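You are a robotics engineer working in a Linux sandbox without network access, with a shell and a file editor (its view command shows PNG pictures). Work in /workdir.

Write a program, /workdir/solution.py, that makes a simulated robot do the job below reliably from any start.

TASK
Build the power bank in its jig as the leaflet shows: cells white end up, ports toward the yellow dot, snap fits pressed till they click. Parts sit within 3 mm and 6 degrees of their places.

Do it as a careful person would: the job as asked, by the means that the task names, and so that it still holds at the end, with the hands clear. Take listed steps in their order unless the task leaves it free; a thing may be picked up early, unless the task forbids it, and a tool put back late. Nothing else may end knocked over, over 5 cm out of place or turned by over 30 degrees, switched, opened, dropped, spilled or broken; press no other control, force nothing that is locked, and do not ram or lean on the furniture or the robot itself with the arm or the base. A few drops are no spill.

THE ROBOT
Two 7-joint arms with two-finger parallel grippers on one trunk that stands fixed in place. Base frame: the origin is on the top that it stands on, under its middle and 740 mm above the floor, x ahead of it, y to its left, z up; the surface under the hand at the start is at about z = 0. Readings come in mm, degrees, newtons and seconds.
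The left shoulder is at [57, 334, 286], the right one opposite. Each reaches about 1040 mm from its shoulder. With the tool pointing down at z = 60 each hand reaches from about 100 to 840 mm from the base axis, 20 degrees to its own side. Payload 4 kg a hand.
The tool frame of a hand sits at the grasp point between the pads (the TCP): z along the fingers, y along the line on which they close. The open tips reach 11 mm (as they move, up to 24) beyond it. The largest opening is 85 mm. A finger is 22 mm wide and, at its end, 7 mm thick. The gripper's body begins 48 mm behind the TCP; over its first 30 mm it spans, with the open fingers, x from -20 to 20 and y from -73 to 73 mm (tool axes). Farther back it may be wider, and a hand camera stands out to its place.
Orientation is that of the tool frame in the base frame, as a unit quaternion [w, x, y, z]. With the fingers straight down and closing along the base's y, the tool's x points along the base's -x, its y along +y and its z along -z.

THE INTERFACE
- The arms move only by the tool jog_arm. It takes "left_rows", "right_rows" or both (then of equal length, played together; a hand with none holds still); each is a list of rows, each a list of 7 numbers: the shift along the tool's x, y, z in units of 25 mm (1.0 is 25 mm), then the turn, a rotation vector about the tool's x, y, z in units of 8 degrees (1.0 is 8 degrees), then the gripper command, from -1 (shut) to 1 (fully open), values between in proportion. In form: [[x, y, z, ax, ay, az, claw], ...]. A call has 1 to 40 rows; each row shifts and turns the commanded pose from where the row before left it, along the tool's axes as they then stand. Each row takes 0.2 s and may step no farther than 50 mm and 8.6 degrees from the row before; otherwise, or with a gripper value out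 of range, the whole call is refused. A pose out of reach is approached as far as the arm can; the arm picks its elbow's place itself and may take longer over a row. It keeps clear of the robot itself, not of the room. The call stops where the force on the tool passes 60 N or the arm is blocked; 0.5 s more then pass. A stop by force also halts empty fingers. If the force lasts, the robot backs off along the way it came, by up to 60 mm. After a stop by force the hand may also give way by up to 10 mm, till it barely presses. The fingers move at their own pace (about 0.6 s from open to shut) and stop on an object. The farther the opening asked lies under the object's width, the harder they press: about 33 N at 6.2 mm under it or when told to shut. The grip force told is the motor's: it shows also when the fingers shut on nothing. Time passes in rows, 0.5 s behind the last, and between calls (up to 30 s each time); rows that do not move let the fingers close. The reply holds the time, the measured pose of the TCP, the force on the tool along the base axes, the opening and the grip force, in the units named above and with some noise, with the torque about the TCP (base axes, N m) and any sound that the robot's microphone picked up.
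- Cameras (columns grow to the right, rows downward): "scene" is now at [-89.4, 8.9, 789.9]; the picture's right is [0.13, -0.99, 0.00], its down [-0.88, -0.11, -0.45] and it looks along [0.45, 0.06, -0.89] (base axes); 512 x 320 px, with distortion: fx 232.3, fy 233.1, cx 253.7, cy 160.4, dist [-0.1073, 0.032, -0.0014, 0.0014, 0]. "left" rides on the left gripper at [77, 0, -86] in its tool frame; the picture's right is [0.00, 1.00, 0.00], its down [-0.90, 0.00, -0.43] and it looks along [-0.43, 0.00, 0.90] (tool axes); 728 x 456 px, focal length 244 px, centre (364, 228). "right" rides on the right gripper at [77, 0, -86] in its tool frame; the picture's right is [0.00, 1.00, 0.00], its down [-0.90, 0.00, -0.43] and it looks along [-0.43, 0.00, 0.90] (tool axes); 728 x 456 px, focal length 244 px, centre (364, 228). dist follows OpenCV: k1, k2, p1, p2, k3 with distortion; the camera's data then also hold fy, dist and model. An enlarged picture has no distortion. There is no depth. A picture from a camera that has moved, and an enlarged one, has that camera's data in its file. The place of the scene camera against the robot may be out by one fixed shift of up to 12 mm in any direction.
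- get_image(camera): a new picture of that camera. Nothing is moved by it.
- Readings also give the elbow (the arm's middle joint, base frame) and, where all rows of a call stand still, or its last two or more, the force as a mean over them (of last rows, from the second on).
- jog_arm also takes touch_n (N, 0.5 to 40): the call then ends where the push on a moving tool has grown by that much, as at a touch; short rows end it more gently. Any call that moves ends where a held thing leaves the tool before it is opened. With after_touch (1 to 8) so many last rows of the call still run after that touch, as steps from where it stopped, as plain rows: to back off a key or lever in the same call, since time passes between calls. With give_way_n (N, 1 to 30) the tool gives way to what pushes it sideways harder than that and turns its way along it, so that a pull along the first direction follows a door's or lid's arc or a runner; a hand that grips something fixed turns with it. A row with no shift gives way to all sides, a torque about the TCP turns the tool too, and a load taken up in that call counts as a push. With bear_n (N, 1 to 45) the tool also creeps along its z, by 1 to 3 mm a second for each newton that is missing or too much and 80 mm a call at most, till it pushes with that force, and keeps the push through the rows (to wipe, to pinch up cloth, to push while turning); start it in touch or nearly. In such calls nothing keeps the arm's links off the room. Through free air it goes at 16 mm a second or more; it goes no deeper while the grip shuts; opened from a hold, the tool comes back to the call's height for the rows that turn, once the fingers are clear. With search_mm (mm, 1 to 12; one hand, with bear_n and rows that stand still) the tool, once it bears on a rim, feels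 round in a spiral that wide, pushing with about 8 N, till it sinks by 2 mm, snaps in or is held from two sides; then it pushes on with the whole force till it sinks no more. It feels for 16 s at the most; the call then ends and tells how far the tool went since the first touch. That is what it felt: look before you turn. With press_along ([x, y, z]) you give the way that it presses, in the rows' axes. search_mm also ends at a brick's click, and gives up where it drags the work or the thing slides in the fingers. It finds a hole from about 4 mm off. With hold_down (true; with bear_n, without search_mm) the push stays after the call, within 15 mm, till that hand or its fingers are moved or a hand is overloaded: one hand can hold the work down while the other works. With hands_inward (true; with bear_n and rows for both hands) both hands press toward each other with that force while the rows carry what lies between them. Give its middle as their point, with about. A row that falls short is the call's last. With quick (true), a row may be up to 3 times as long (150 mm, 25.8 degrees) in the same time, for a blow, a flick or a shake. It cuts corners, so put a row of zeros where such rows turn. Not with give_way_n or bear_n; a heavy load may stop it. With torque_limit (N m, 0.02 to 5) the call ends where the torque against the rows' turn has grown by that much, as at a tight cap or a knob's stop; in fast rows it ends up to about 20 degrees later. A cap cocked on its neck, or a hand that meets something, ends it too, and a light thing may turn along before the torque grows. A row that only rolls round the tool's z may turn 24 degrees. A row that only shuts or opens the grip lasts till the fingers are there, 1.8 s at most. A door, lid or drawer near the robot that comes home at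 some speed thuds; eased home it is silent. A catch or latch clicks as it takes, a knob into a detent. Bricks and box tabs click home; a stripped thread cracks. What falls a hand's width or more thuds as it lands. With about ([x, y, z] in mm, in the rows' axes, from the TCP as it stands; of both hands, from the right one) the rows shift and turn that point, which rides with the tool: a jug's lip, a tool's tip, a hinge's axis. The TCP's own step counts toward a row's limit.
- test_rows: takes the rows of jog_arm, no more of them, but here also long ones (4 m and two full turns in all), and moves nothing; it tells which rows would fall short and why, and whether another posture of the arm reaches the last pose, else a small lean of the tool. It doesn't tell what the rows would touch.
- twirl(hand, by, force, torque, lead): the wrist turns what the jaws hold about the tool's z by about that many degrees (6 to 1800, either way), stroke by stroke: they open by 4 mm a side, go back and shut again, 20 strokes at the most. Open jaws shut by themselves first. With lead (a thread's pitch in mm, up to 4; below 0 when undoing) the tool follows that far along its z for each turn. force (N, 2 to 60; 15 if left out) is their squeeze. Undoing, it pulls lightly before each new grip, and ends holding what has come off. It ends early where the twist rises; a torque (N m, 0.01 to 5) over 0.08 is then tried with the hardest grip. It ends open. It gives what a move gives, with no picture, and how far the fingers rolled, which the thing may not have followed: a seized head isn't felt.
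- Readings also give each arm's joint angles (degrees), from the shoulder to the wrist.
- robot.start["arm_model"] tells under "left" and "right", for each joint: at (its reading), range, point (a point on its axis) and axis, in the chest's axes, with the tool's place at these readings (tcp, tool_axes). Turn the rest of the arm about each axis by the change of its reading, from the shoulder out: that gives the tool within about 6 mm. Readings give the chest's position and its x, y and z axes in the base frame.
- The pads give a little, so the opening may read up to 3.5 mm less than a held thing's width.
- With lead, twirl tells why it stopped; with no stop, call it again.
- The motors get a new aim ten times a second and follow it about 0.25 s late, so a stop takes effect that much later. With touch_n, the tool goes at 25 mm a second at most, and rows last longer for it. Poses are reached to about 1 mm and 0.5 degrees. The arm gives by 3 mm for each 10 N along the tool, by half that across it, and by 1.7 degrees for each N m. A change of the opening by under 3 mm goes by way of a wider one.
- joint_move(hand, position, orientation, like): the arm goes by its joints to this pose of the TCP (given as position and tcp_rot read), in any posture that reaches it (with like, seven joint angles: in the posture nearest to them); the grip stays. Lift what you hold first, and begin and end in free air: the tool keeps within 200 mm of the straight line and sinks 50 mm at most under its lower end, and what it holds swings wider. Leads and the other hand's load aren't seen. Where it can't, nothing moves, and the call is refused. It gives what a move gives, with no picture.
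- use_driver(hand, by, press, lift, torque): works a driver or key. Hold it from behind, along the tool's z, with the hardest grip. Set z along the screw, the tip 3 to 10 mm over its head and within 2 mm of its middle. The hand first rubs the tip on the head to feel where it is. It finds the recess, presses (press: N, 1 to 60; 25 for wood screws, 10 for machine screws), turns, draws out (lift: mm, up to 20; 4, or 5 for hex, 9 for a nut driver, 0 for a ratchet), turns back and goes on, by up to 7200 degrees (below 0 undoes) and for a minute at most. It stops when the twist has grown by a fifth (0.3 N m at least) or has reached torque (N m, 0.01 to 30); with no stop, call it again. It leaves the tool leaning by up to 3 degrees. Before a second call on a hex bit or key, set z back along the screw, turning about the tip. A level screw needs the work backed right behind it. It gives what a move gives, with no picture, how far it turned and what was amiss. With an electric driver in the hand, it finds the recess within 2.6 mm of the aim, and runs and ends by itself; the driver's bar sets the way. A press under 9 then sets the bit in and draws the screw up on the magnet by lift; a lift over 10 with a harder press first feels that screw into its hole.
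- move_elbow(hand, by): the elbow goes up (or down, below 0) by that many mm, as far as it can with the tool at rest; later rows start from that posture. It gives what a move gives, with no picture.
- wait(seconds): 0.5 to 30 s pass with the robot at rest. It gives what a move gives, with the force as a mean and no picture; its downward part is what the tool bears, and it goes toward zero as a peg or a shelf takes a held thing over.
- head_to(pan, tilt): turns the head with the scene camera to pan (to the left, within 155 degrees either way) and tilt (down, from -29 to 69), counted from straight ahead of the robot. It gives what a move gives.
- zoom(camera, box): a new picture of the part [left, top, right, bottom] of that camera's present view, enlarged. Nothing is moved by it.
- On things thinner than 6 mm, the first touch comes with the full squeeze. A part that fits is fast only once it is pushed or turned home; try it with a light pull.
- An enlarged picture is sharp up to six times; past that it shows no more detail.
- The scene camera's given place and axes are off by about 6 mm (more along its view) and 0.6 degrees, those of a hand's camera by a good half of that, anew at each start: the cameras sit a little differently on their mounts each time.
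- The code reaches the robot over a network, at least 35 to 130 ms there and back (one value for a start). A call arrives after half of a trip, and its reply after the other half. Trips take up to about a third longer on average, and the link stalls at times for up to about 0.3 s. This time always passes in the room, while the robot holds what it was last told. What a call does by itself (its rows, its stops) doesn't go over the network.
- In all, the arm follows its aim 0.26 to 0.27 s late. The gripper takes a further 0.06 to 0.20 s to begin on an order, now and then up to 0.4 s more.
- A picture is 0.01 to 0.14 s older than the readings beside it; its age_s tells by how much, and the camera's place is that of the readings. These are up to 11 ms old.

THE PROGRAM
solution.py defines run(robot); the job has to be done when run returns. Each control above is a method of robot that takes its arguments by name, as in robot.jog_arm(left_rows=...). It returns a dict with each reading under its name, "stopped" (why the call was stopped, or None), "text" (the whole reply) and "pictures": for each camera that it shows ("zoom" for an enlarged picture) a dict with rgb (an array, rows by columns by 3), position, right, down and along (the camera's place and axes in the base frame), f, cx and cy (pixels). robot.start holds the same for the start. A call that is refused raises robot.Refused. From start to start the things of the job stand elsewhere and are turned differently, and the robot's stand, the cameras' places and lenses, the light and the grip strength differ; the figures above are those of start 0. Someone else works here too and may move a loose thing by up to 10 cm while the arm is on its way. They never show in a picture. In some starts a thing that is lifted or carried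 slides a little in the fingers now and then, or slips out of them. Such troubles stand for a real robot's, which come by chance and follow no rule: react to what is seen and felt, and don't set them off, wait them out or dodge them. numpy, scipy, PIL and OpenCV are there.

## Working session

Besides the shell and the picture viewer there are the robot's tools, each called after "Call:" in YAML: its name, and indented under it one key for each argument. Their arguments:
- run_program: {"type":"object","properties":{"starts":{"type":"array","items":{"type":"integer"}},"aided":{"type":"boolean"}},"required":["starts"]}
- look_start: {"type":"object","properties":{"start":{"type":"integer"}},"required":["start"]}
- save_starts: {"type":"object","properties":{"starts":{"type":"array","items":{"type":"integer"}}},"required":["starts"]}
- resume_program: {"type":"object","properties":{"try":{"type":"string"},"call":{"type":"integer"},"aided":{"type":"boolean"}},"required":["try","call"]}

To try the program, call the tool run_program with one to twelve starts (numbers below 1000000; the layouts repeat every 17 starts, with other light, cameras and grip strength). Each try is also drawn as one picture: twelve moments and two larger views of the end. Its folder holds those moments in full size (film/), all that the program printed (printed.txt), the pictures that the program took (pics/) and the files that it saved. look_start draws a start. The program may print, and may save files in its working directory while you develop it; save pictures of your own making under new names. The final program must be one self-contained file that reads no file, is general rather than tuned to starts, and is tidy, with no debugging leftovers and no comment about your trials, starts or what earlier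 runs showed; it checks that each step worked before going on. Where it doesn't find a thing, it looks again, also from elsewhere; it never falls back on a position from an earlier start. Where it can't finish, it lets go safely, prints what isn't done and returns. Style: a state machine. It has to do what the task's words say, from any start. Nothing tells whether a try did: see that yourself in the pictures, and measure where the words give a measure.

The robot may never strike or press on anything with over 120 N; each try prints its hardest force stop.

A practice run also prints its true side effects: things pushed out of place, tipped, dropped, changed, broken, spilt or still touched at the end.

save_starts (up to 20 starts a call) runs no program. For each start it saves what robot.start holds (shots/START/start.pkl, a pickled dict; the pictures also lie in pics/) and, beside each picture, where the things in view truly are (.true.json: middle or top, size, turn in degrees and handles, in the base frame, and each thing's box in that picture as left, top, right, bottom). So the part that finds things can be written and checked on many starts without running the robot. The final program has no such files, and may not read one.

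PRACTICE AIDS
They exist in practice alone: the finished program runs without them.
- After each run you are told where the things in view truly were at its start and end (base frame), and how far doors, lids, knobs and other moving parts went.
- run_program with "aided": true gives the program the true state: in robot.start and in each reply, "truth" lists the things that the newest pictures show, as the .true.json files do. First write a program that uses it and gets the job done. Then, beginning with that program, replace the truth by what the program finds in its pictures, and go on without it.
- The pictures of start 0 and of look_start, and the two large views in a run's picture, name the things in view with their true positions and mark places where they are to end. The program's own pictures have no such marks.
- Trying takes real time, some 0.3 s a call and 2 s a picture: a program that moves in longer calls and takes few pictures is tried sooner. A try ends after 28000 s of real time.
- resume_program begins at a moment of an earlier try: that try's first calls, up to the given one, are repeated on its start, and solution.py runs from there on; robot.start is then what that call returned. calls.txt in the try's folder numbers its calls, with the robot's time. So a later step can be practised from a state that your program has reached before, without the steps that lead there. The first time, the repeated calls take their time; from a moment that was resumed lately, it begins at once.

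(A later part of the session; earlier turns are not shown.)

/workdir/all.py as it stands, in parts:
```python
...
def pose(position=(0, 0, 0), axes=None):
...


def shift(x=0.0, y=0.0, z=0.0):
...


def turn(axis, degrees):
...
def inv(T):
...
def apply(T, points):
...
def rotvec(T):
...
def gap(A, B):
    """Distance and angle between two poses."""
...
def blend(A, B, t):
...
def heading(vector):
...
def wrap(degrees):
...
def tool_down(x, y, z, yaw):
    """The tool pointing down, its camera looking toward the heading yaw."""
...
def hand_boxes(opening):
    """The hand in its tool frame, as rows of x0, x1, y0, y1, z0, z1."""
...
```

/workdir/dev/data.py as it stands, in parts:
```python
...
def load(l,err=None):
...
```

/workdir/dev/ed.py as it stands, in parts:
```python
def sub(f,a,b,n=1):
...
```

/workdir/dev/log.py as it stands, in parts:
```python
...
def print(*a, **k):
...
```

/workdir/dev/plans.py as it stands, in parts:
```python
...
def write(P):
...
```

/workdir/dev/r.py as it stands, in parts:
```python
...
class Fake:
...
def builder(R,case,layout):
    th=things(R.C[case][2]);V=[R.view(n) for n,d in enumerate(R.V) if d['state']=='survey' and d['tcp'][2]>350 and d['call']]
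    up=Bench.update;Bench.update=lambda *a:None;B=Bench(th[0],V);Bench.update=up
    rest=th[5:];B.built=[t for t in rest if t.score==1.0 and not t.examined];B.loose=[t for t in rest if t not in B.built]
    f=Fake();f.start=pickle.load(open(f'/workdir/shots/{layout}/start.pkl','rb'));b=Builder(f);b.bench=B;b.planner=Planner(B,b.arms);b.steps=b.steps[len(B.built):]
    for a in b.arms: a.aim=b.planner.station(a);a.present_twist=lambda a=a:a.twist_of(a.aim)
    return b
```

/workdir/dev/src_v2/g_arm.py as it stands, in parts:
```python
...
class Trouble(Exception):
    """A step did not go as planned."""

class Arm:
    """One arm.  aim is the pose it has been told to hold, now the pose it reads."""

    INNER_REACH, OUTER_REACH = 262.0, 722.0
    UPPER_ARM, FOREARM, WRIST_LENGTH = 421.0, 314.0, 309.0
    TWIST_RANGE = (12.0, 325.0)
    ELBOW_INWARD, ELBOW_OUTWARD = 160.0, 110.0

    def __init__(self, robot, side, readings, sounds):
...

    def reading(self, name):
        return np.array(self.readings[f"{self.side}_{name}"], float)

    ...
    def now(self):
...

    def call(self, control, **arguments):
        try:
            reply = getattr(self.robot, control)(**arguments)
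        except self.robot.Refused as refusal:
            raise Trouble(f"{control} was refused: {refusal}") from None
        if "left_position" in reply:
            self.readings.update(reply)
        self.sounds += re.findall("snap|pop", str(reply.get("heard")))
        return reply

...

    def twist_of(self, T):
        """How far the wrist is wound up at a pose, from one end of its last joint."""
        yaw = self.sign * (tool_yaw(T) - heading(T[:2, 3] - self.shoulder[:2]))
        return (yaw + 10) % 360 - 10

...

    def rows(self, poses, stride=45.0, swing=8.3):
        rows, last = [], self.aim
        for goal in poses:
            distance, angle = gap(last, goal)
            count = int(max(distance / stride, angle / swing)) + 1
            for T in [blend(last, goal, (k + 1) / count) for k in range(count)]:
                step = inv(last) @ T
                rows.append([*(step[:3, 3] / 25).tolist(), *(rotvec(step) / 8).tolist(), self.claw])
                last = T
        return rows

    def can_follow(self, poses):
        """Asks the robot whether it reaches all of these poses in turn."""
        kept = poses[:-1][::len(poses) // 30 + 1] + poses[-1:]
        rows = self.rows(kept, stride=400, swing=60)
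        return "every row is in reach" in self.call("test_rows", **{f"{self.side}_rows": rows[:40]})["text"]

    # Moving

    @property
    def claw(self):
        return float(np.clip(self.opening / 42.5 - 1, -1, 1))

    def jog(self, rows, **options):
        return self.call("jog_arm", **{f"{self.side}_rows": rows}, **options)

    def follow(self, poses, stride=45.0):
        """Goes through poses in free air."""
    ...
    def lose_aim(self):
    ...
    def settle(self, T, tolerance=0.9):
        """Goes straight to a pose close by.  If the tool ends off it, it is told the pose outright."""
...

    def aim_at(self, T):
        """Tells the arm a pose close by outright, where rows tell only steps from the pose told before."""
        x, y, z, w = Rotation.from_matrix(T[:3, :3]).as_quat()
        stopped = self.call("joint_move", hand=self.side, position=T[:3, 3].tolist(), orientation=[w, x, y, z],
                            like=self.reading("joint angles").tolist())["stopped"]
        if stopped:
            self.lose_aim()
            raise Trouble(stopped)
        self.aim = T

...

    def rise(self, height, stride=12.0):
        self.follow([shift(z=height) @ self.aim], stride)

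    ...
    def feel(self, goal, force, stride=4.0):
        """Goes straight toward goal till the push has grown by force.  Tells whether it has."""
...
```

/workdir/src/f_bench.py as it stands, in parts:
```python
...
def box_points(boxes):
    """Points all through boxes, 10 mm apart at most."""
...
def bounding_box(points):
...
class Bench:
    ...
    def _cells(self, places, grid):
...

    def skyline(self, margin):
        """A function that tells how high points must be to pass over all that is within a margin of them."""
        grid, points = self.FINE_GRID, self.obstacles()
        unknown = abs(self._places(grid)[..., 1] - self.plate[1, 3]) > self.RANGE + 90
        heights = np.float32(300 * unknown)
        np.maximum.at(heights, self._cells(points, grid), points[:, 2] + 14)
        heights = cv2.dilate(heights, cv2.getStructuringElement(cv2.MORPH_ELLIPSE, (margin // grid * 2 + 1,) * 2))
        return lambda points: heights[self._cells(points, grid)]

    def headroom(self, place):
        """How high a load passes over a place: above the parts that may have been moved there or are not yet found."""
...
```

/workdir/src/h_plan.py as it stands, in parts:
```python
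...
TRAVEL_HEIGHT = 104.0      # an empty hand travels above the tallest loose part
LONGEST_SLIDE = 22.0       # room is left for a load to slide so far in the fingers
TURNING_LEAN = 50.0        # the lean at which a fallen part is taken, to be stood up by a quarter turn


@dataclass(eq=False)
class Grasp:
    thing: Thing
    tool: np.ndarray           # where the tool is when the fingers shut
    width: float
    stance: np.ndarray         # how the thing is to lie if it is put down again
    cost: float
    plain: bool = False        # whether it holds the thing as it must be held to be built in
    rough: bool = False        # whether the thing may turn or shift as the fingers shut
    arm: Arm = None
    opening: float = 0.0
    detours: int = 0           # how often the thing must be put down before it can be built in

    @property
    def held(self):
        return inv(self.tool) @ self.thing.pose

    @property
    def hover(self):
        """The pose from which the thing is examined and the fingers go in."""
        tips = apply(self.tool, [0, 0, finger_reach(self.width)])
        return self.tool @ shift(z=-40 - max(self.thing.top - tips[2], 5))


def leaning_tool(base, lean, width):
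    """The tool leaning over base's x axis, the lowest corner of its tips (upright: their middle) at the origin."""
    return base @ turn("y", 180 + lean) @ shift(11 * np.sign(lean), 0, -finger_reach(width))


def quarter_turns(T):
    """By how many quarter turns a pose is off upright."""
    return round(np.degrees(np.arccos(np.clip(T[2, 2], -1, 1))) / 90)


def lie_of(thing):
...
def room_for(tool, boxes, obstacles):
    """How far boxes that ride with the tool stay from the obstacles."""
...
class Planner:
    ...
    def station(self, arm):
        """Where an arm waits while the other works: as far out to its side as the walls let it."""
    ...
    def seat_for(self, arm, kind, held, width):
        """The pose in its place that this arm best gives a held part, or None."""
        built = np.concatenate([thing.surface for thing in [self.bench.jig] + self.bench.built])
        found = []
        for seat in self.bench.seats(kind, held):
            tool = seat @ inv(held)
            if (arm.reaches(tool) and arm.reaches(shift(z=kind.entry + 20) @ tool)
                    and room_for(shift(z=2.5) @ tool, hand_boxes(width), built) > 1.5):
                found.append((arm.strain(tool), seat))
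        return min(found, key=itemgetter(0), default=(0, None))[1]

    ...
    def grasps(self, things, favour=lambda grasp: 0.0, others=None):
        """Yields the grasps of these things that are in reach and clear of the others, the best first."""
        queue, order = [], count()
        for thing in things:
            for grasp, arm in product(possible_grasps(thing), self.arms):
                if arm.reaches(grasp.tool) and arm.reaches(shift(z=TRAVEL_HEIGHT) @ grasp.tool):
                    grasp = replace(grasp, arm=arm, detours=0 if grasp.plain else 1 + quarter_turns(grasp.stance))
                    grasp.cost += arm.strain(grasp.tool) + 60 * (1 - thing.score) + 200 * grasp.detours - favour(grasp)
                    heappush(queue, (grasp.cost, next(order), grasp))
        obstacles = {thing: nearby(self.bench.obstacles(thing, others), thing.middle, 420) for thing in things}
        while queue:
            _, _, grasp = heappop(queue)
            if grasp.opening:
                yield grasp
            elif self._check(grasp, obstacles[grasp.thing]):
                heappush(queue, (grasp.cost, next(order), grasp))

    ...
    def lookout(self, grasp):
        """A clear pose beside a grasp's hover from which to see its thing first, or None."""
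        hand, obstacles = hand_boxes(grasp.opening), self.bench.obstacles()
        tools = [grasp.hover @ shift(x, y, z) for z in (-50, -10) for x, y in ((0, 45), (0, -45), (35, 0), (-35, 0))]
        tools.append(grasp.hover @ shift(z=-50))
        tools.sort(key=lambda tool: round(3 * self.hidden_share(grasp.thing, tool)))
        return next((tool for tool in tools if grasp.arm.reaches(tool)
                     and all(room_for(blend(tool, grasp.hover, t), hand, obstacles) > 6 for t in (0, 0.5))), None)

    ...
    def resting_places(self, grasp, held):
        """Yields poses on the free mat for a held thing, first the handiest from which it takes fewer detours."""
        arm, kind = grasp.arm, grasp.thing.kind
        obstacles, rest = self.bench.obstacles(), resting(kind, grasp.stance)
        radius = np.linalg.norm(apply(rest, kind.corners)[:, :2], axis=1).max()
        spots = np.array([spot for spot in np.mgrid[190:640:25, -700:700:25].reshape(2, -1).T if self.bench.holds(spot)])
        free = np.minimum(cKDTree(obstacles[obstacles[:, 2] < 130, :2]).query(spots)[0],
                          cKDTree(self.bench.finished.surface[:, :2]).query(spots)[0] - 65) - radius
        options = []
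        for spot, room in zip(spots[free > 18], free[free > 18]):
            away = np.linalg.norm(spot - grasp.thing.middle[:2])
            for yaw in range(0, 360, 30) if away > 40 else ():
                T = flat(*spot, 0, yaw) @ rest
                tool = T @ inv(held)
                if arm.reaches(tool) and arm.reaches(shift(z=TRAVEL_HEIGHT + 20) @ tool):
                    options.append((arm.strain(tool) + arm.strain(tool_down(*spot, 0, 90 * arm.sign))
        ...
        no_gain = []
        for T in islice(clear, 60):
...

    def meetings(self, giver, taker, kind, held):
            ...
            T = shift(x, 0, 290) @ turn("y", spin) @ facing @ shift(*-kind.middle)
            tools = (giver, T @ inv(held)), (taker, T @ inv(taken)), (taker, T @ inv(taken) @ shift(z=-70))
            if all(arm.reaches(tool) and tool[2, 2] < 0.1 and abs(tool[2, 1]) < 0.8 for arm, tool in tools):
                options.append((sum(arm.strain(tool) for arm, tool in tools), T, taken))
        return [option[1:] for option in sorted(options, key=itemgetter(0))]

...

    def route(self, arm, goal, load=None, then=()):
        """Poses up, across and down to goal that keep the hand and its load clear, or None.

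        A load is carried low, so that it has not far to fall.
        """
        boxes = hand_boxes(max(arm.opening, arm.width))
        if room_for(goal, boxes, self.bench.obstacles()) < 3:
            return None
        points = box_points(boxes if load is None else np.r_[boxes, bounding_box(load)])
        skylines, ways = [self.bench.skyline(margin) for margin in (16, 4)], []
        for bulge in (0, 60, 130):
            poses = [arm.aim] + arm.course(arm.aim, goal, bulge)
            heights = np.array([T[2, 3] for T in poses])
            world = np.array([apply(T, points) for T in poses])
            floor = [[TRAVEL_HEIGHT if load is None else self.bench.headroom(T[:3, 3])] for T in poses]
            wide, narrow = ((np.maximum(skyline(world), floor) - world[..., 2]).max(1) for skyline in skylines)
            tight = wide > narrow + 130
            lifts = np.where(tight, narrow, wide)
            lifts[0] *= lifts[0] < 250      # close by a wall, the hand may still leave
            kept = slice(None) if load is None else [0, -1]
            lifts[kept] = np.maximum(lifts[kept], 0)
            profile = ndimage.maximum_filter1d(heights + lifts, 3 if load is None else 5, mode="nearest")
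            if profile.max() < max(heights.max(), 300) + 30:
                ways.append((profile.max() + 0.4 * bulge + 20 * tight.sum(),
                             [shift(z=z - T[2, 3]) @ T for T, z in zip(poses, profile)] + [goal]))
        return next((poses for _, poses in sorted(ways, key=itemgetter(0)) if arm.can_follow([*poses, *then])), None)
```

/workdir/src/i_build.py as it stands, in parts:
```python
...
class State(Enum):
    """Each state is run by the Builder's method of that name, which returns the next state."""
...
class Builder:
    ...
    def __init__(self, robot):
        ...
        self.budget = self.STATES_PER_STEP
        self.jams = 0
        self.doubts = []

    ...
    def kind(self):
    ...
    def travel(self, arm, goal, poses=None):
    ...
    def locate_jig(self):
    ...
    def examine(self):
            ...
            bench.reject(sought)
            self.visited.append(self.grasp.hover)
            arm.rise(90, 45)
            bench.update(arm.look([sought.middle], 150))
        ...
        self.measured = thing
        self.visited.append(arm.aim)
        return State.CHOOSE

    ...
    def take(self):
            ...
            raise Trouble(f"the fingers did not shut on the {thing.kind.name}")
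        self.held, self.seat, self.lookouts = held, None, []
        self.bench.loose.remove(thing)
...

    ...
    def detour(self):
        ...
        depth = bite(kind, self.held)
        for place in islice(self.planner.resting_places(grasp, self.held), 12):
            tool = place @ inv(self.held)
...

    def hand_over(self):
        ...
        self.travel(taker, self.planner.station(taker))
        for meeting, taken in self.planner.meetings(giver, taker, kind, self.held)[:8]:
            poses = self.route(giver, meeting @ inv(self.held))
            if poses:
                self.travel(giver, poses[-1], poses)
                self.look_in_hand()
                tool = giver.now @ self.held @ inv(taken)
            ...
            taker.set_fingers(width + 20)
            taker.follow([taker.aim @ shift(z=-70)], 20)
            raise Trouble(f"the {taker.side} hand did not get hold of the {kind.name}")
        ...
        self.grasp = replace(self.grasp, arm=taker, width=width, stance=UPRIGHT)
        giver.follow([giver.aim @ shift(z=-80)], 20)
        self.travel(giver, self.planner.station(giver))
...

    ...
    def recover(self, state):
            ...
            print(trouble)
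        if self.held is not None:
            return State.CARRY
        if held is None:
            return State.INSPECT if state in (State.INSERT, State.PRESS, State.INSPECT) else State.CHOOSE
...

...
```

```bash
cd /workdir; rm -rf dev/src_v3; cp -r src dev/src_v3; cat dev/ed.py; cat > dev/x.py <<'E'
from ed import sub
import re
f='/workdir/src/g_arm.py'
s=open(f).read()
a=s.index('class Arm:'); b=s.index('    def reading(self')
s=s[:a]+'''@dataclass
class Way:
    """Straight up to top, across by the joints, and straight down to goal."""
    top: np.ndarray
    legs: list                 # the pose and the joint angles at which each move by the joints ends
    goal: np.ndarray
    then: tuple                # poses that must be in reach from the goal


def corner_angle(a, b, opposite):
    """The angle between the sides a and b of a triangle."""
    return np.degrees(np.arccos((a * a + b * b - opposite * opposite) / (2 * a * b)))


class Arm:
    """One arm.  aim is the pose it has been told to hold, now the pose it reads.

    Its elbow is kept straight over the line from shoulder to wrist, and so clear of the walls.
    """
    INNER_REACH, OUTER_REACH = 262.0, 722.0
    UPPER_ARM, FOREARM, WRIST_LENGTH = 421.0, 314.0, 309.0
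    WRIST_RANGES = np.array([150, 112, 167])

    def __init__(self, robot, side, readings, sounds):
        self.robot, self.side, self.readings, self.sounds = robot, side, readings, sounds
        self.sign = 1 if side == "left" else -1
        self.senses = np.array([-self.sign, 1, self.sign, 1, self.sign, 1, self.sign])
        self.shoulder = np.array(readings["chest position"]) + (60, 330 * self.sign, 0)
        self.aim = self.now
        self.opening = min(85.0, self.width)
        self.mount_error = np.zeros(6)
        self.mat_hue = None

'''+s[b:]
a=s.index('    def twist_of(self'); b=s.index('    def rows(self')
s=s[:a]+'''    def tool_at(self, posture):
        """The pose of the tool at these joint angles."""
        T = pose(self.shoulder)
        links = (0, self.UPPER_ARM, 0, self.FOREARM, 0, self.WRIST_LENGTH, 0)
        for axis, angle, link in zip("zyzyzyz", posture * self.senses + (0, 0, 0, 0, 0, 0, 180), links):
            T = T @ turn(axis, angle) @ shift(z=link)
        return T

    def wrist(self, T):
        """Where the wrist is from the shoulder."""
        return T[:3, 3] - self.WRIST_LENGTH * T[:3, 2] - self.shoulder

    def posture(self, T, near=np.zeros(7)):
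        """The joint angles at a pose, with the wrist bent the way that is nearest to near; None if out of reach."""
        wrist = self.wrist(T)
        reach, swing = np.linalg.norm(wrist), heading(wrist)
        if not self.INNER_REACH <= reach <= self.OUTER_REACH:
            return None
        lean = np.degrees(np.arccos(wrist[2] / reach)) - corner_angle(self.UPPER_ARM, reach, self.FOREARM)
        bend = 180 - corner_angle(self.UPPER_ARM, self.FOREARM, reach)
        if lean < -20 or lean + bend > 184:      # the elbow would stand out behind the shoulder or past the wrist
            return None
        hand = turn("y", -lean - bend) @ turn("z", -swing) @ T
        roll, pitch = heading(hand[:3, 2]), np.degrees(np.arccos(np.clip(hand[2, 2], -1, 1)))
        spin = heading((turn("y", -pitch) @ turn("z", -roll) @ hand)[:3, 0])
        both = wrap(self.senses * [(swing, lean, 0, bend, roll, pitch, spin + 180),
                                   (swing, lean, 0, bend, roll + 180, -pitch, spin)])
        return min((angles for angles in both if all(abs(angles[4:]) < self.WRIST_RANGES)),
                   key=lambda angles: abs(angles - near)[4:] @ (2, 0, 1), default=None)

    def reaches(self, *poses):
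        """Whether the arm can go through these poses with its wrist bent the same way."""
        last = self.posture(poses[0])
        for T in poses[1:]:
            angles = None if last is None else self.posture(T, last)
            last = None if angles is None or max(abs(angles - last)) > 70 else angles
        return last is not None

    def strain(self, T):
        """How awkward a pose is."""
        angles = self.posture(T)
        if angles is None:
            return np.inf
        across = max(-self.sign * T[1, 3] - 60, 0)
        return 0.1 * (abs(np.linalg.norm(self.wrist(T)) - 490) + abs(angles[4]) + abs(angles[6] - 20)) + 0.25 * across

    def course(self, first, last, pull):
        """The poses on a move by the joints from one posture to another, drawn in toward the shoulder midway."""
        count = int(max(gap(self.tool_at(first), self.tool_at(last))[0] / 25, max(abs(last - first)) / 7)) + 3
        poses = [self.tool_at(angles) for angles in np.linspace(first, last, count)]
        for T, share in zip(poses, abs(np.sin(np.linspace(0, np.pi, count))) ** 0.7):
            out = self.wrist(T)[:2]
            radius = np.linalg.norm(out)
            T[:2, 3] -= out / radius * np.clip(radius - self.INNER_REACH - 25, 0, pull * share)
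        return poses

    def legs(self, poses, first, last):
        """The moves by the joints that keep to poses, from the posture first to the posture last; or None."""
        if first is None or last is None:
            return None
        wanted = poses if len(poses) > 2 else [poses[0], blend(*poses, 0.5), poses[1]]
        between = np.linspace(first, last, len(wanted))
        strays = []
        for T, actual in zip(wanted[1:-1], map(self.tool_at, between[1:-1])):
            x, y, z = actual[:3, 3] - T[:3, 3]
            strays.append(max(np.hypot(x, y), -1.5 * z, z / 4, 2 * gap(T, actual)[1]))
        if max(strays) < (6 if len(poses) > 2 else 12):
            return [(poses[-1], last)]
        if len(poses) == 2:
            return None
        k = 1 + np.argmax(strays)
        via = self.posture(poses[k], between[k])
        before, after = self.legs(poses[:k + 1], first, via), self.legs(poses[k:], via, last)
        return before and after and before + after

'''+s[b:]
a=s.index('    def can_follow(self'); b=s.index('    # Moving')
s=s[:a]+'''    def can_follow(self, poses):
        """Asks the robot whether it reaches all of these poses in turn."""
        rows = self.rows(poses, stride=400, swing=60)
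        return "every row is in reach" in self.call("test_rows", **{f"{self.side}_rows": rows})["text"]

'''+s[b:]
a=s.index('    def aim_at(self'); b=s.index('    def rise(self')
s=s[:a]+'''    def aim_at(self, T, posture=None):
        """Goes by the joints to a pose told outright, where rows tell only steps from the pose told before."""
        x, y, z, w = Rotation.from_matrix(T[:3, :3]).as_quat()
        like = self.joints if posture is None else posture
        stopped = self.call("joint_move", hand=self.side, position=T[:3, 3].tolist(), orientation=[w, x, y, z],
                            like=like.tolist())["stopped"]
        if stopped:
            self.lose_aim()
            raise Trouble(stopped)
        self.aim = T

    def go(self, way):
        if gap(self.aim, way.top)[0] > 1 or abs(self.width - self.opening) > 2:
            self.follow([way.top])
        self.raise_elbow()
        for T, posture in way.legs:
            self.aim_at(T, posture)
        if way.then and not self.can_follow([way.goal, *way.then]):
            raise Trouble(f"the {self.side} arm cannot go on from here")
        self.settle(way.goal, 2.5)

    def fly(self, goal):
        """A move high over everything, for as long as the bench is not known."""
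        posture = self.posture(goal)
        if posture is not None:
            self.go(Way(self.aim, [(goal, posture)], goal, ()))

    def raise_elbow(self):
        """Brings the elbow back over the line from shoulder to wrist if rows have swung it out."""
        out = self.wrist(self.now)
        if abs(np.cross(out, self.reading("elbow") - self.shoulder)[2]) > 90 * np.linalg.norm(out[:2]):
            self.call("move_elbow", hand=self.side, by=300)

'''+s[b:]
s=s.replace('''    def call(self, control''','''    @property
    def joints(self):
        return self.reading("joint angles")

    def call(self, control''')
open(f,'w').write(s)

f='/workdir/src/h_plan.py'
s=open(f).read()
a=s.index('    def route(self, arm')
s=s[:a]+'''    def route(self, arm, goal, load=None, then=()):
        """The lowest way to goal that keeps the hand and its load clear, or None.

        A load is carried low, so that it has not far to fall.
        """
        boxes = hand_boxes(max(arm.opening, arm.width))
        other = next(other for other in self.arms if other is not arm)
        obstacles = np.r_[self.bench.obstacles(),
                          apply(other.aim, box_points(hand_boxes(other.width)[10:] + (-20, 20) * 3))]
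        if not arm.reaches(goal, *then) or room_for(goal, boxes, obstacles) < 3:
            return None
        points = box_points(boxes if load is None else np.r_[boxes, bounding_box(load)])
        skylines = [self.bench.skyline(obstacles, margin) for margin in (16, 4)]
        last = arm.posture(goal)
        for level in (-np.inf, 130, 200, 270):
            start, end = (shift(z=max(level - T[2, 3], 0)) @ T for T in (arm.aim, goal))
            ends = [arm.joints if level < arm.aim[2, 3] else arm.posture(start, arm.joints), arm.posture(end, last)]
            ways = []
            for pull in (0, 70, 150) if ends[0] is not None and ends[1] is not None else ():
                poses = [start, *arm.course(*ends, pull)[1:-1], end]
                heights, tight = self._profile(poses, points, skylines, load is not None)
                if heights.max() < max(start[2, 3], end[2, 3], 300) + 50:
                    ways.append((heights.max() + 0.4 * pull + 20 * tight,
                                 [shift(z=z - T[2, 3]) @ T for T, z in zip(poses, heights)]))
            for _, poses in sorted(ways, key=itemgetter(0)):
                first = arm.joints if poses[0][2, 3] < arm.aim[2, 3] + 20 else arm.posture(poses[0], arm.joints)
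                legs = arm.reaches(goal, poses[-1]) and arm.legs(poses, first, arm.posture(poses[-1], last))
                if legs:
                    return Way(poses[0], legs, goal, then)
        return None

    def _profile(self, poses, points, skylines, loaded):
        """How high the tool must be at each pose for points on it to pass, and at how many they pass close by a wall."""
        world = np.array([apply(T, points) for T in poses])
        floor = [[self.bench.headroom(T[:3, 3]) if loaded else TRAVEL_HEIGHT] for T in poses]
        wide, narrow = ((np.maximum(skyline(world), floor) - world[..., 2]).max(1) for skyline in skylines)
        tight = wide > narrow + 130
        lifts = np.where(tight, narrow, wide)
        lifts[0] *= lifts[0] < 250      # close by a wall, the hand may still leave
        kept = [0, -1] if loaded else slice(None)
        lifts[kept] = np.maximum(lifts[kept], 0)
        heights = [T[2, 3] for T in poses] + lifts
        return ndimage.maximum_filter1d(heights, 5 if loaded else 3, mode="nearest"), tight.sum()
'''
open(f,'w').write(s)
sub(f,'''if (arm.reaches(tool) and arm.reaches(shift(z=kind.entry + 20) @ tool)
                    and''','''if (arm.reaches(tool, shift(z=kind.entry + 20) @ tool)
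                    and''')
sub(f,'if arm.reaches(grasp.tool) and arm.reaches(shift(z=TRAVEL_HEIGHT) @ grasp.tool):','if arm.reaches(grasp.tool, shift(z=TRAVEL_HEIGHT) @ grasp.tool):')
sub(f,'if arm.reaches(tool) and arm.reaches(shift(z=TRAVEL_HEIGHT + 20) @ tool):','if arm.reaches(tool, shift(z=TRAVEL_HEIGHT + 20) @ tool):')
sub(f,'if grasp.arm.reaches(tool)\n','if grasp.arm.reaches(tool, grasp.hover, grasp.tool)\n')
f='/workdir/src/f_bench.py'
sub(f,'''    def skyline(self, margin):
        """A function that tells how high points must be to pass over all that is within a margin of them."""
        grid, points = self.FINE_GRID, self.obstacles()
''','''    def skyline(self, obstacles, margin):
        """A function that tells how high points must be to pass over the obstacles within a margin of them."""
        grid = self.FINE_GRID
''')
sub(f,"self._cells(points, grid), points[:, 2] + 14)","self._cells(obstacles, grid), obstacles[:, 2] + 14)")
E
cd dev; python3 x.py; grep -n "travel\|fly\|route\|poses" ../src/i_build.py
```

```text
def sub(f,a,b,n=1):
    f='/workdir/src/'+f if '/' not in f else f
    s=open(f).read();assert s.count(a)>=1,(f,a);assert n is None or s.count(a)==n,(f,a,s.count(a));open(f,'w').write(s.replace(a,b))
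38:        self.visited = []          # the poses from which things have been examined in this step
65:    def route(self, arm, goal, then=()):
72:        return self.planner.route(arm, goal, load, then)
74:    def travel(self, arm, goal, poses=None):
75:        poses = poses or self.route(arm, goal)
76:        if poses is None:
78:        arm.follow(poses)
82:    def fly(self, arm, goal):
84:        self.travel(arm, goal, arm.course(arm.aim, goal))
91:                self.arm, poses = other, self.route(other, station)
92:                if poses:
93:                    self.travel(other, station, poses)
117:            self.fly(arm, tool_down(440, y + aside * arm.sign, 364, 90 * arm.sign))
128:                self.fly(arm, tool_down(x + ahead, y + aside * arm.sign, height, yaw * arm.sign))
130:            self.fly(arm, waiting[arm])
147:                self.fly(arm, tool_down(420, 110 * arm.sign, 370, yaw * arm.sign))
149:                self.fly(arm, back if found else tool_down(450, 300 * arm.sign, 370, 90 * arm.sign))
167:                poses = self.route(self.arm, lookout, [grasp.hover, grasp.tool, shift(z=90) @ grasp.tool])
168:                if poses:
170:                    self.travel(self.arm, lookout, poses)
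211:            poses = self.route(arm, tool)
212:            if poses:
213:                self.travel(arm, tool, poses)
302:        poses = self.route(arm, tool, [self.seat @ inv(self.held)])
303:        if poses is None:
305:        self.travel(arm, tool, poses)
330:            poses = self.route(arm, shift(z=min(depth, LONGEST_SLIDE) + 6) @ tool, [tool])
331:            if poses:
335:        self.travel(arm, poses[-1], poses)
349:        self.travel(taker, self.planner.station(taker))
351:            poses = self.route(giver, meeting @ inv(self.held))
352:            if poses:
353:                self.travel(giver, poses[-1], poses)
356:                poses = self.route(taker, tool @ shift(z=-70), [tool])
357:                if poses:
361:        self.travel(taker, poses[-1], poses)
373:        self.travel(giver, self.planner.station(giver))
443:            self.travel(arm, tool)
452:            self.travel(arm, hover @ shift(z=35))
```

```bash
cd /workdir; cat > dev/x.py <<'E'
from ed import sub
f='g_arm.py'
sub(f,'''    """Straight up to top, across by the joints, and straight down to goal."""
    top: np.ndarray
    legs: list                 # the pose and the joint angles at which each move by the joints ends
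    goal: np.ndarray
''','''    """Straight up to the first of the poses, along them by the joints, and straight down to the goal."""
    poses: list
    posture: np.ndarray        # the joint angles at the last of the poses
    goal: np.ndarray
''')
sub(f,'''        if gap(self.aim, way.top)[0] > 1 or abs(self.width - self.opening) > 2:
            self.follow([way.top])
        self.raise_elbow()
        for T, posture in way.legs:
            self.aim_at(T, posture)
        if way.then and not self.can_follow([way.goal, *way.then]):
''','''        if gap(self.aim, way.poses[0])[0] > 1 or abs(self.width - self.opening) > 2:
            self.follow(way.poses[:1])
        legs = self.legs(way.poses, self.joints, way.posture)
        for T, posture in legs or ():
            self.aim_at(T, posture)
        if not legs or way.then and not self.can_follow([way.goal, *way.then]):
''')
sub(f,'''        posture = self.posture(goal)
        if posture is not None:
            self.go(Way(self.aim, [(goal, posture)], goal, ()))
''','''        if self.reaches(goal):
            self.raise_elbow()
            self.aim_at(goal, self.posture(goal))
''')
sub(f,'if rows have swung it out.','if it has swung out.')
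sub(f,"        self.settle(way.goal, 2.5)\n","        self.settle(way.goal, 2.5)\n        self.raise_elbow()\n")
f='h_plan.py'
sub(f,'''                legs = arm.reaches(goal, poses[-1]) and arm.legs(poses, first, arm.posture(poses[-1], last))
                if legs:
                    return Way(poses[0], legs, goal, then)
''','''                way = Way(poses, arm.posture(poses[-1], last), goal, then)
                if arm.reaches(goal, poses[-1]) and arm.legs(poses, first, way.posture):
                    return way
''')
sub(f,"self._profile(poses, points, skylines, load is not None)","self._profile(poses, points, skylines, load is not None and level < 0)")
sub(f,"def _profile(self, poses, points, skylines, loaded):","def _profile(self, poses, points, skylines, low):")
sub(f,"if loaded else TRAVEL_HEIGHT","if low else TRAVEL_HEIGHT")
sub(f,"[0, -1] if loaded else","[0, -1] if low else")
sub(f,"5 if loaded else 3","5 if low else 3")
sub(f,'''            tools = (giver, T @ inv(held)), (taker, T @ inv(taken)), (taker, T @ inv(taken) @ shift(z=-70))
            if all(arm.reaches(tool) and tool[2, 2] < 0.1 and abs(tool[2, 1]) < 0.8 for arm, tool in tools):
''','''            tools = (giver, T @ inv(held)), (taker, T @ inv(taken))
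            if all(arm.reaches(tool @ shift(z=-STANDOFF), tool) and tool[2, 2] < 0.1 and abs(tool[2, 1]) < 0.8
                   for arm, tool in tools):
''')
sub(f,"TURNING_LEAN = 50.0 ","STANDOFF = 120.0           # how far a hand stays back before and after a hand-over\nTURNING_LEAN = 50.0 ")
f='i_build.py'
sub(f,'''    def travel(self, arm, goal, poses=None):
        poses = poses or self.route(arm, goal)
        if poses is None:
            raise Trouble(f"the {arm.side} arm has no clear way")
        arm.follow(poses)
        arm.settle(goal, 2.5)
        arm.raise_elbow()

    def fly(self, arm, goal):
        """A move high over everything, for as long as the bench is not known."""
        self.travel(arm, goal, arm.course(arm.aim, goal))
''','''    def travel(self, arm, goal):
        way = self.route(arm, goal)
        if way is None:
            raise Trouble(f"the {arm.side} arm has no clear way")
        arm.go(way)
''')
sub(f,'''                self.arm, poses = other, self.route(other, station)
                if poses:
                    self.travel(other, station, poses)
''','''                self.arm, way = other, self.route(other, station)
                if way:
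                    other.go(way)
''')
sub(f,"self.fly(arm, ","arm.fly(",None)
sub(f,'''                poses = self.route(self.arm, lookout, [grasp.hover, grasp.tool, shift(z=90) @ grasp.tool])
                if poses:
                    self.grasp = grasp
                    self.travel(self.arm, lookout, poses)
''','''                way = self.route(self.arm, lookout, (grasp.hover, grasp.tool, shift(z=90) @ grasp.tool))
                if way:
                    self.grasp = grasp
                    self.visited.append(grasp.hover)
                    self.arm.go(way)
''')
sub(f,"            self.visited.append(self.grasp.hover)\n            arm.rise(90, 45)","            arm.rise(90, 45)")
sub(f,"        self.visited.append(arm.aim)\n","")
sub(f,"# the poses from which things have been examined in this step","# the poses gone to in this step to examine things")
sub(f,'''            poses = self.route(arm, tool)
            if poses:
                self.travel(arm, tool, poses)
''','''            way = self.route(arm, tool)
            if way:
                arm.go(way)
''')
sub(f,'''        poses = self.route(arm, tool, [self.seat @ inv(self.held)])
        if poses is None:
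            return State.DETOUR
        self.travel(arm, tool, poses)
''','''        way = self.route(arm, tool, (self.seat @ inv(self.held),))
        if way is None or self.setbacks > 3:
            return State.DETOUR
        arm.go(way)
''')
sub(f,"islice(self.planner.resting_places(grasp, self.held), 12):","islice(self.planner.resting_places(grasp, self.held), self.setbacks, self.setbacks + 12):")
sub(f,'''            poses = self.route(arm, shift(z=min(depth, LONGEST_SLIDE) + 6) @ tool, [tool])
            if poses:
''','''            way = self.route(arm, shift(z=min(depth, LONGEST_SLIDE) + 6) @ tool, (tool,))
            if way:
''')
sub(f,"        self.travel(arm, poses[-1], poses)\n        arm.feel(shift(z=-5)","        arm.go(way)\n        arm.feel(shift(z=-5)")
sub(f,'''self.held)[:8]:
            poses = self.route(giver, meeting @ inv(self.held))
            if poses:
                self.travel(giver, poses[-1], poses)
''','''self.held)[self.setbacks:][:8]:
            way = self.route(giver, meeting @ inv(self.held))
            if way:
                giver.go(way)
''')
sub(f,'''                poses = self.route(taker, tool @ shift(z=-70), [tool])
                if poses:
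''','''                way = self.route(taker, tool @ shift(z=-STANDOFF), (tool,))
                if way:
''')
sub(f,"        self.travel(taker, poses[-1], poses)\n","        taker.go(way)\n")
sub(f,"taker.aim @ shift(z=-70)], 20)","taker.aim @ shift(z=-STANDOFF)], 20)")
sub(f,"giver.aim @ shift(z=-80)], 20)","giver.aim @ shift(z=-STANDOFF)], 20)")
sub(f,"        self.jams = 0\n","        self.jams = 0              # how often the step's part would not go in\n        self.setbacks = 0          # how often a move has failed with what is held\n")
sub(f,"self.held, self.seat, self.lookouts = held, None, []","self.held, self.seat, self.lookouts, self.setbacks = held, None, [], 0")
sub(f,"        if self.held is not None:\n            return State.CARRY","        if self.held is not None:\n            self.setbacks += state is not State.INSERT\n            return State.CARRY")
sub('/workdir/dev/r.py',"a.aim=b.planner.station(a);a.present_twist=lambda a=a:a.twist_of(a.aim)","put(a,b.planner.station(a))")
open('/workdir/dev/r.py','a').write('''def put(a,T,q=None):
    a.aim=T;a.readings[a.side+'_joint angles']=a.posture(T) if q is None else q
    x,y,z,w=Rotation.from_matrix(T[:3,:3]).as_quat();a.readings[a.side+'_position']=T[:3,3];a.readings[a.side+'_tcp_rot']=[w,x,y,z]
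def dls(a,q,goal,step=8):
    """min-norm prediction of a jog"""
    start=a.tool_at(q);n=int(max(gap(start,goal)[0]/step,1))+1;q=q.astype(float).copy()
    for k in range(1,n+1):
        T=blend(start,goal,k/n)
        for it in range(2):
            F=a.tool_at(q);err=lambda A,B:np.r_[B[:3,3]-A[:3,3],A[:3,:3]@rotvec(inv(A)@B)*5]
            J=np.array([err(F,a.tool_at(q+.1*e))*10 for e in np.eye(7)]).T
            q+=J.T@np.linalg.solve(J@J.T+1e-3*np.eye(6),err(F,T))
    return q
''')
E
cd dev; python3 x.py; cat > x.py <<'E'
from r import *
import json
# kinematics vs the readings, and the first fly from every saved start
for f in sorted(glob.glob('/workdir/shots/*/start.pkl'), key=lambda f:int(f.split('/')[3])):
    n=f.split('/')[3];k=Fake();k.start=pickle.load(open(f,'rb'));b=Builder(k)
    jig=b.locate_jig();x,y=jig.pose[:2,3]
    s=''
    for a in b.arms:
        q0=a.joints;goal=tool_down(440,y+437*a.sign,364,90*a.sign);q1=a.posture(goal)
        if q0[1]>0: q0=a.posture(a.now) if a.posture(a.now) is not None else q0
        P=[a.tool_at(q) for q in np.linspace(q0,q1,20)];p=np.array([T[:3,3] for T in P])
        s+=' | %s fk %.1f %.1f  start %s x %.0f..%.0f y %.0f..%.0f zmin %.0f'%(a.side[0],*gap(a.tool_at(a.joints),a.now),a.now[:3,3].round(),p[:,0].min(),p[:,0].max(),p[:,1].min()-y,p[:,1].max()-y,p[:,2].min()-a.now[2,3])
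        for ahead, aside, height, yaw in ((30, 70, 240, 90), (0, 0, 140, 180), (0, -50, 140, 90), (0, 0, 140, 0)):
            if not a.reaches(tool_down(x + ahead, y + aside * a.sign, height, yaw * a.sign)): s+=' UNREACH %d'%yaw
    print(n,round(x),round(y),s)
E
timeout 500 python3 x.py
```

```text
0 375 38  | l fk 12.9 0.1  start [471. 271. 337.] x 440..483 y 235..437 zmin -13 | r fk 7.5 0.1  start [ 442. -126.  294.] x 440..466 y -437..-164 zmin 0
1 378 27  | l fk 13.9 0.1  start [446. 311. 259.] x 440..458 y 287..437 zmin -5 | r fk 1.6 0.0  start [375. -33. 325.] x 375..461 y -437..-60 zmin -0
2 334 82  | l fk 16.1 0.0  start [457. 294. 268.] x 375..456 y 224..437 zmin -9 | r fk 3.1 0.1  start [371. -61. 308.] x 371..446 y -437..-144 zmin -0
3 377 127  | l fk 7.8 0.1  start [457. 526. 336.] x 440..457 y 399..437 zmin 0 | r fk 1.4 0.0  start [376.   5. 253.] x 376..452 y -437..-122 zmin -0
4 381 -66  | l fk 5.9 0.1  start [535.  97. 247.] x 440..535 y 163..437 zmin -0 | r fk 15.3 0.1  start [ 468. -276.  342.] x 440..482 y -437..-212 zmin -25
5 378 31  | l fk 13.7 0.1  start [551. 440. 250.] x 440..540 y 407..437 zmin 8 | r fk 6.3 0.1  start [ 447. -107.  290.] x 440..474 y -437..-138 zmin 0
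6 383 -65  | l fk 6.3 0.1  start [448. 107. 316.] x 440..467 y 171..437 zmin 0 | r fk 16.4 0.1  start [ 472. -380.  249.] x 440..457 y -437..-315 zmin 2
7 380 -73  | l fk 6.5 0.0  start [446. 112. 278.] x 440..466 y 184..437 zmin -0 | r fk 15.7 0.1  start [ 472. -269.  295.] x 440..487 y -437..-194 zmin -19
8 378 -22  | l fk 8.3 0.1  start [497. 219. 247.] x 440..497 y 241..437 zmin 0 | r fk 10.6 0.1  start [ 500. -214.  245.] x 440..503 y -437..-192 zmin -0
9 379 233  | l fk 7.7 0.0  start [417. 588. 340.] x 417..440 y 354..437 zmin 0 | r fk 2.2 0.2  start [376.   2. 318.] x 376..440 y -437..-231 zmin 0
10 375 -174  | l fk 2.3 0.0  start [543. -24. 316.] x 440..544 y 149..437 zmin -0 | r fk 12.3 0.1  start [ 516. -466.  283.] x 440..516 y -437..-293 zmin 0
11 385 -168  | l fk 2.7 0.1  start [372. -57. 270.] x 372..451 y 111..437 zmin 0 | r fk 6.2 0.1  start [ 352. -516.  342.] x 352..440 y -437..-348 zmin 0Traceback (most recent call last):
  File "/workdir/dev/x.py", line 6, in <module>
    jig=b.locate_jig();x,y=jig.pose[:2,3]
  File "/workdir/all.py", line 1937, in locate_jig
    arm.fly(tool_down(420, 110 * arm.sign, 370, yaw * arm.sign))
    ~~~~~~~^^^^^^^^^^^^^^^^^^^^^^^^^^^^^^^^^^^^^^^^^^^^^^^^^^^^^
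  File "/workdir/all.py", line 1434, in fly
    self.raise_elbow()
    ~~~~~~~~~~~~~~~~^^
  File "/workdir/all.py", line 1441, in raise_elbow
    self.call("move_elbow", hand=self.side, by=300)
    ~~~~~~~~~^^^^^^^^^^^^^^^^^^^^^^^^^^^^^^^^^^^^^^
  File "/workdir/all.py", line 1274, in call
    reply = getattr(self.robot, control)(**arguments)
            ~~~~~~~^^^^^^^^^^^^^^^^^^^^^
AttributeError: 'Fake' object has no attribute 'move_elbow'
```

```bash
cd /workdir/dev; cat > x0.py <<'E'
from ed import sub
f='g_arm.py'
sub(f,'''        T = pose(self.shoulder)
        links = (0, self.UPPER_ARM, 0, self.FOREARM, 0, self.WRIST_LENGTH, 0)
        for axis, angle, link in zip("zyzyzyz", posture * self.senses + (0, 0, 0, 0, 0, 0, 180), links):
            T = T @ turn(axis, angle) @ shift(z=link)
        return T
''','''        a, b, c, d, e, f, g = posture * self.senses
        aside = self.sign * self.JOINT_OFFSET
        return (pose(self.shoulder) @ turn("z", a) @ turn("y", b) @ shift(0, aside, self.UPPER_ARM)
                @ turn("z", c) @ turn("y", d) @ shift(0, -aside, self.FOREARM)
                @ turn("z", e) @ turn("y", f) @ shift(z=self.WRIST_LENGTH) @ turn("z", g + 180))
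''')
sub(f,"UPPER_ARM, FOREARM, WRIST_LENGTH = 421.0, 314.0, 309.0","UPPER_ARM, FOREARM, WRIST_LENGTH, JOINT_OFFSET = 421.0, 314.0, 309.0, 11.8")
E
python3 x0.py; sed -i 's/^    jig=b.locate_jig();x,y=jig.pose\[:2,3\]/    try: jig=b.locate_jig();x,y=jig.pose[:2,3]\n    except AttributeError: print(n,"nojig");continue/' x.py; timeout 550 python3 x.py | cut -c1-190
```

```text
0 375 38  | l fk 1.3 0.1  start [471. 271. 337.] x 440..472 y 235..437 zmin -10 | r fk 0.9 0.1  start [ 442. -126.  294.] x 440..466 y -437..-164 zmin 0
1 378 27  | l fk 1.9 0.1  start [446. 311. 259.] x 440..446 y 286..437 zmin -0 | r fk 1.8 0.0  start [375. -33. 325.] x 375..461 y -437..-60 zmin -0
2 334 82  | l fk 1.0 0.0  start [457. 294. 268.] x 382..458 y 212..437 zmin -1 | r fk 2.2 0.1  start [371. -61. 308.] x 371..446 y -437..-144 zmin -0
3 377 127  | l fk 2.2 0.1  start [457. 526. 336.] x 440..457 y 399..437 zmin 0 | r fk 1.5 0.0  start [376.   5. 253.] x 376..452 y -437..-122 zmin -0
4 381 -66  | l fk 1.6 0.1  start [535.  97. 247.] x 440..535 y 163..437 zmin -0 | r fk 2.3 0.1  start [ 468. -276.  342.] x 440..469 y -437..-213 zmin -21
5 378 31  | l fk 1.7 0.1  start [551. 440. 250.] x 440..550 y 410..437 zmin 2 | r fk 1.6 0.1  start [ 447. -107.  290.] x 440..474 y -437..-138 zmin 0
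6 383 -65  | l fk 1.3 0.1  start [448. 107. 316.] x 440..467 y 171..437 zmin 0 | r fk 1.5 0.1  start [ 472. -380.  249.] x 440..470 y -437..-316 zmin -3
7 380 -73  | l fk 2.0 0.0  start [446. 112. 278.] x 440..466 y 184..437 zmin -0 | r fk 1.4 0.1  start [ 472. -269.  295.] x 440..473 y -437..-197 zmin -14
8 378 -22  | l fk 2.0 0.1  start [497. 219. 247.] x 440..497 y 241..437 zmin 0 | r fk 2.1 0.1  start [ 500. -214.  245.] x 440..503 y -437..-192 zmin -0
9 379 233  | l fk 1.9 0.0  start [417. 588. 340.] x 417..440 y 354..437 zmin 0 | r fk 1.9 0.2  start [376.   2. 318.] x 376..440 y -437..-231 zmin 0
10 375 -174  | l fk 1.7 0.0  start [543. -24. 316.] x 440..544 y 149..437 zmin -0 | r fk 1.9 0.1  start [ 516. -466.  283.] x 440..516 y -437..-293 zmin 0
11 385 -168  | l fk 2.0 0.1  start [372. -57. 270.] x 372..451 y 111..437 zmin 0 | r fk 1.9 0.1  start [ 352. -516.  342.] x 352..440 y -437..-348 zmin 0
12 nojig
13 378 142  | l fk 1.4 0.1  start [383. 255. 346.] x 383..455 y 114..437 zmin 0 | r fk 2.0 0.1  start [ 439. -136.  284.] x 439..450 y -437..-277 zmin 0
14 375 -114  | l fk 1.2 0.0  start [539.  67. 293.] x 440..539 y 182..437 zmin -0 | r fk 1.7 0.1  start [ 435. -412.  320.] x 434..445 y -437..-299 zmin 1
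15 379 21  | l fk 1.9 0.1  start [458. 355. 276.] x 440..457 y 335..437 zmin -4 | r fk 1.4 0.0  start [451. -88. 313.] x 440..480 y -437..-109 zmin -0
16 378 27  | l fk 1.6 0.1  start [432. 156. 269.] x 432..470 y 129..437 zmin -0 | r fk 1.3 0.1  start [ 433. -155.  339.] x 433..458 y -437..-182 zmin 0
42 383 -20  | l fk 1.5 0.0  start [438. 141. 278.] x 438..465 y 161..437 zmin -0 | r fk 1.3 0.0  start [ 471. -272.  275.] x 440..471 y -437..-254 zmin -6
44 380 -169  | l fk 1.8 0.1  start [375. -27. 246.] x 375..448 y 142..437 zmin 0 | r fk 1.6 0.1  start [ 454. -536.  275.] x 440..454 y -437..-367 zmin 0
45 377 -169  | l fk 1.2 0.0  start [543. -19. 346.] x 440..545 y 151..437 zmin 0 | r fk 1.5 0.0  start [ 403. -516.  315.] x 403..440 y -437..-346 zmin -0
46 nojig
47 377 132  | l fk 1.9 0.1  start [410. 209. 291.] x 410..472 y 77..437 zmin 0 | r fk 1.7 0.0  start [ 440. -134.  337.] x 440..449 y -437..-266 zmin 0
48 384 -119  | l fk 1.3 0.1  start [457.  52. 262.] x 440..474 y 171..437 zmin 0 | r fk 1.2 0.1  start [ 430. -332.  322.] x 382..440 y -437..-214 zmin 0
49 381 31  | l fk 1.6 0.1  start [522. 353. 300.] x 440..521 y 323..437 zmin 1 | r fk 1.5 0.1  start [457. -52. 271.] x 440..490 y -437..-84 zmin 0
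50 380 26  | l fk 1.7 0.0  start [483. 248. 265.] x 440..485 y 224..437 zmin 0 | r fk 1.8 0.1  start [ 508. -193.  240.] x 440..509 y -437..-218 zmin -0
51 379 22  | l fk 0.9 0.0  start [483. 312. 269.] x 440..484 y 291..437 zmin -3 | r fk 1.6 0.0  start [ 448. -103.  294.] x 440..476 y -437..-125 zmin 0
52 385 30  | l fk 1.5 0.1  start [359. 288. 339.] x 341..440 y 259..437 zmin -0 | r fk 1.6 0.1  start [376. -17. 322.] x 376..464 y -437..-47 zmin 0
53 330 78  | l fk 1.5 0.1  start [454. 299. 338.] x 440..460 y 222..437 zmin -10 | r fk 2.0 0.1  start [ 445. -117.  261.] x 440..464 y -437..-195 zmin 0
54 382 129  | l fk 1.9 0.1  start [405. 478. 288.] x 405..440 y 349..437 zmin -0 | r fk 2.0 0.0  start [376. -16. 288.] x 376..447 y -437..-145 zmin 0
55 378 -61  | l fk 2.3 0.1  start [369.  72. 336.] x 369..447 y 133..437 zmin -0 | r fk 1.0 0.1  start [ 424. -341.  324.] x 379..440 y -437..-280 zmin 0
56 380 25  | l fk 1.4 0.1  start [433. 329. 308.] x 374..440 y 305..437 zmin -0 | r fk 1.5 0.0  start [ 446. -112.  319.] x 440..472 y -437..-138 zmin 0
61 378 -163  | l fk 1.8 0.1  start [459.  32. 259.] x 440..471 y 195..437 zmin 0 | r fk 1.4 0.0  start [ 409. -442.  270.] x 409..442 y -437..-279 zmin 0
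62 374 -160  | l fk 1.3 0.1  start [376. -16. 254.] x 376..448 y 144..437 zmin 0 | r fk 1.9 0.1  start [ 434. -453.  272.] x 434..448 y -437..-293 zmin 0
```

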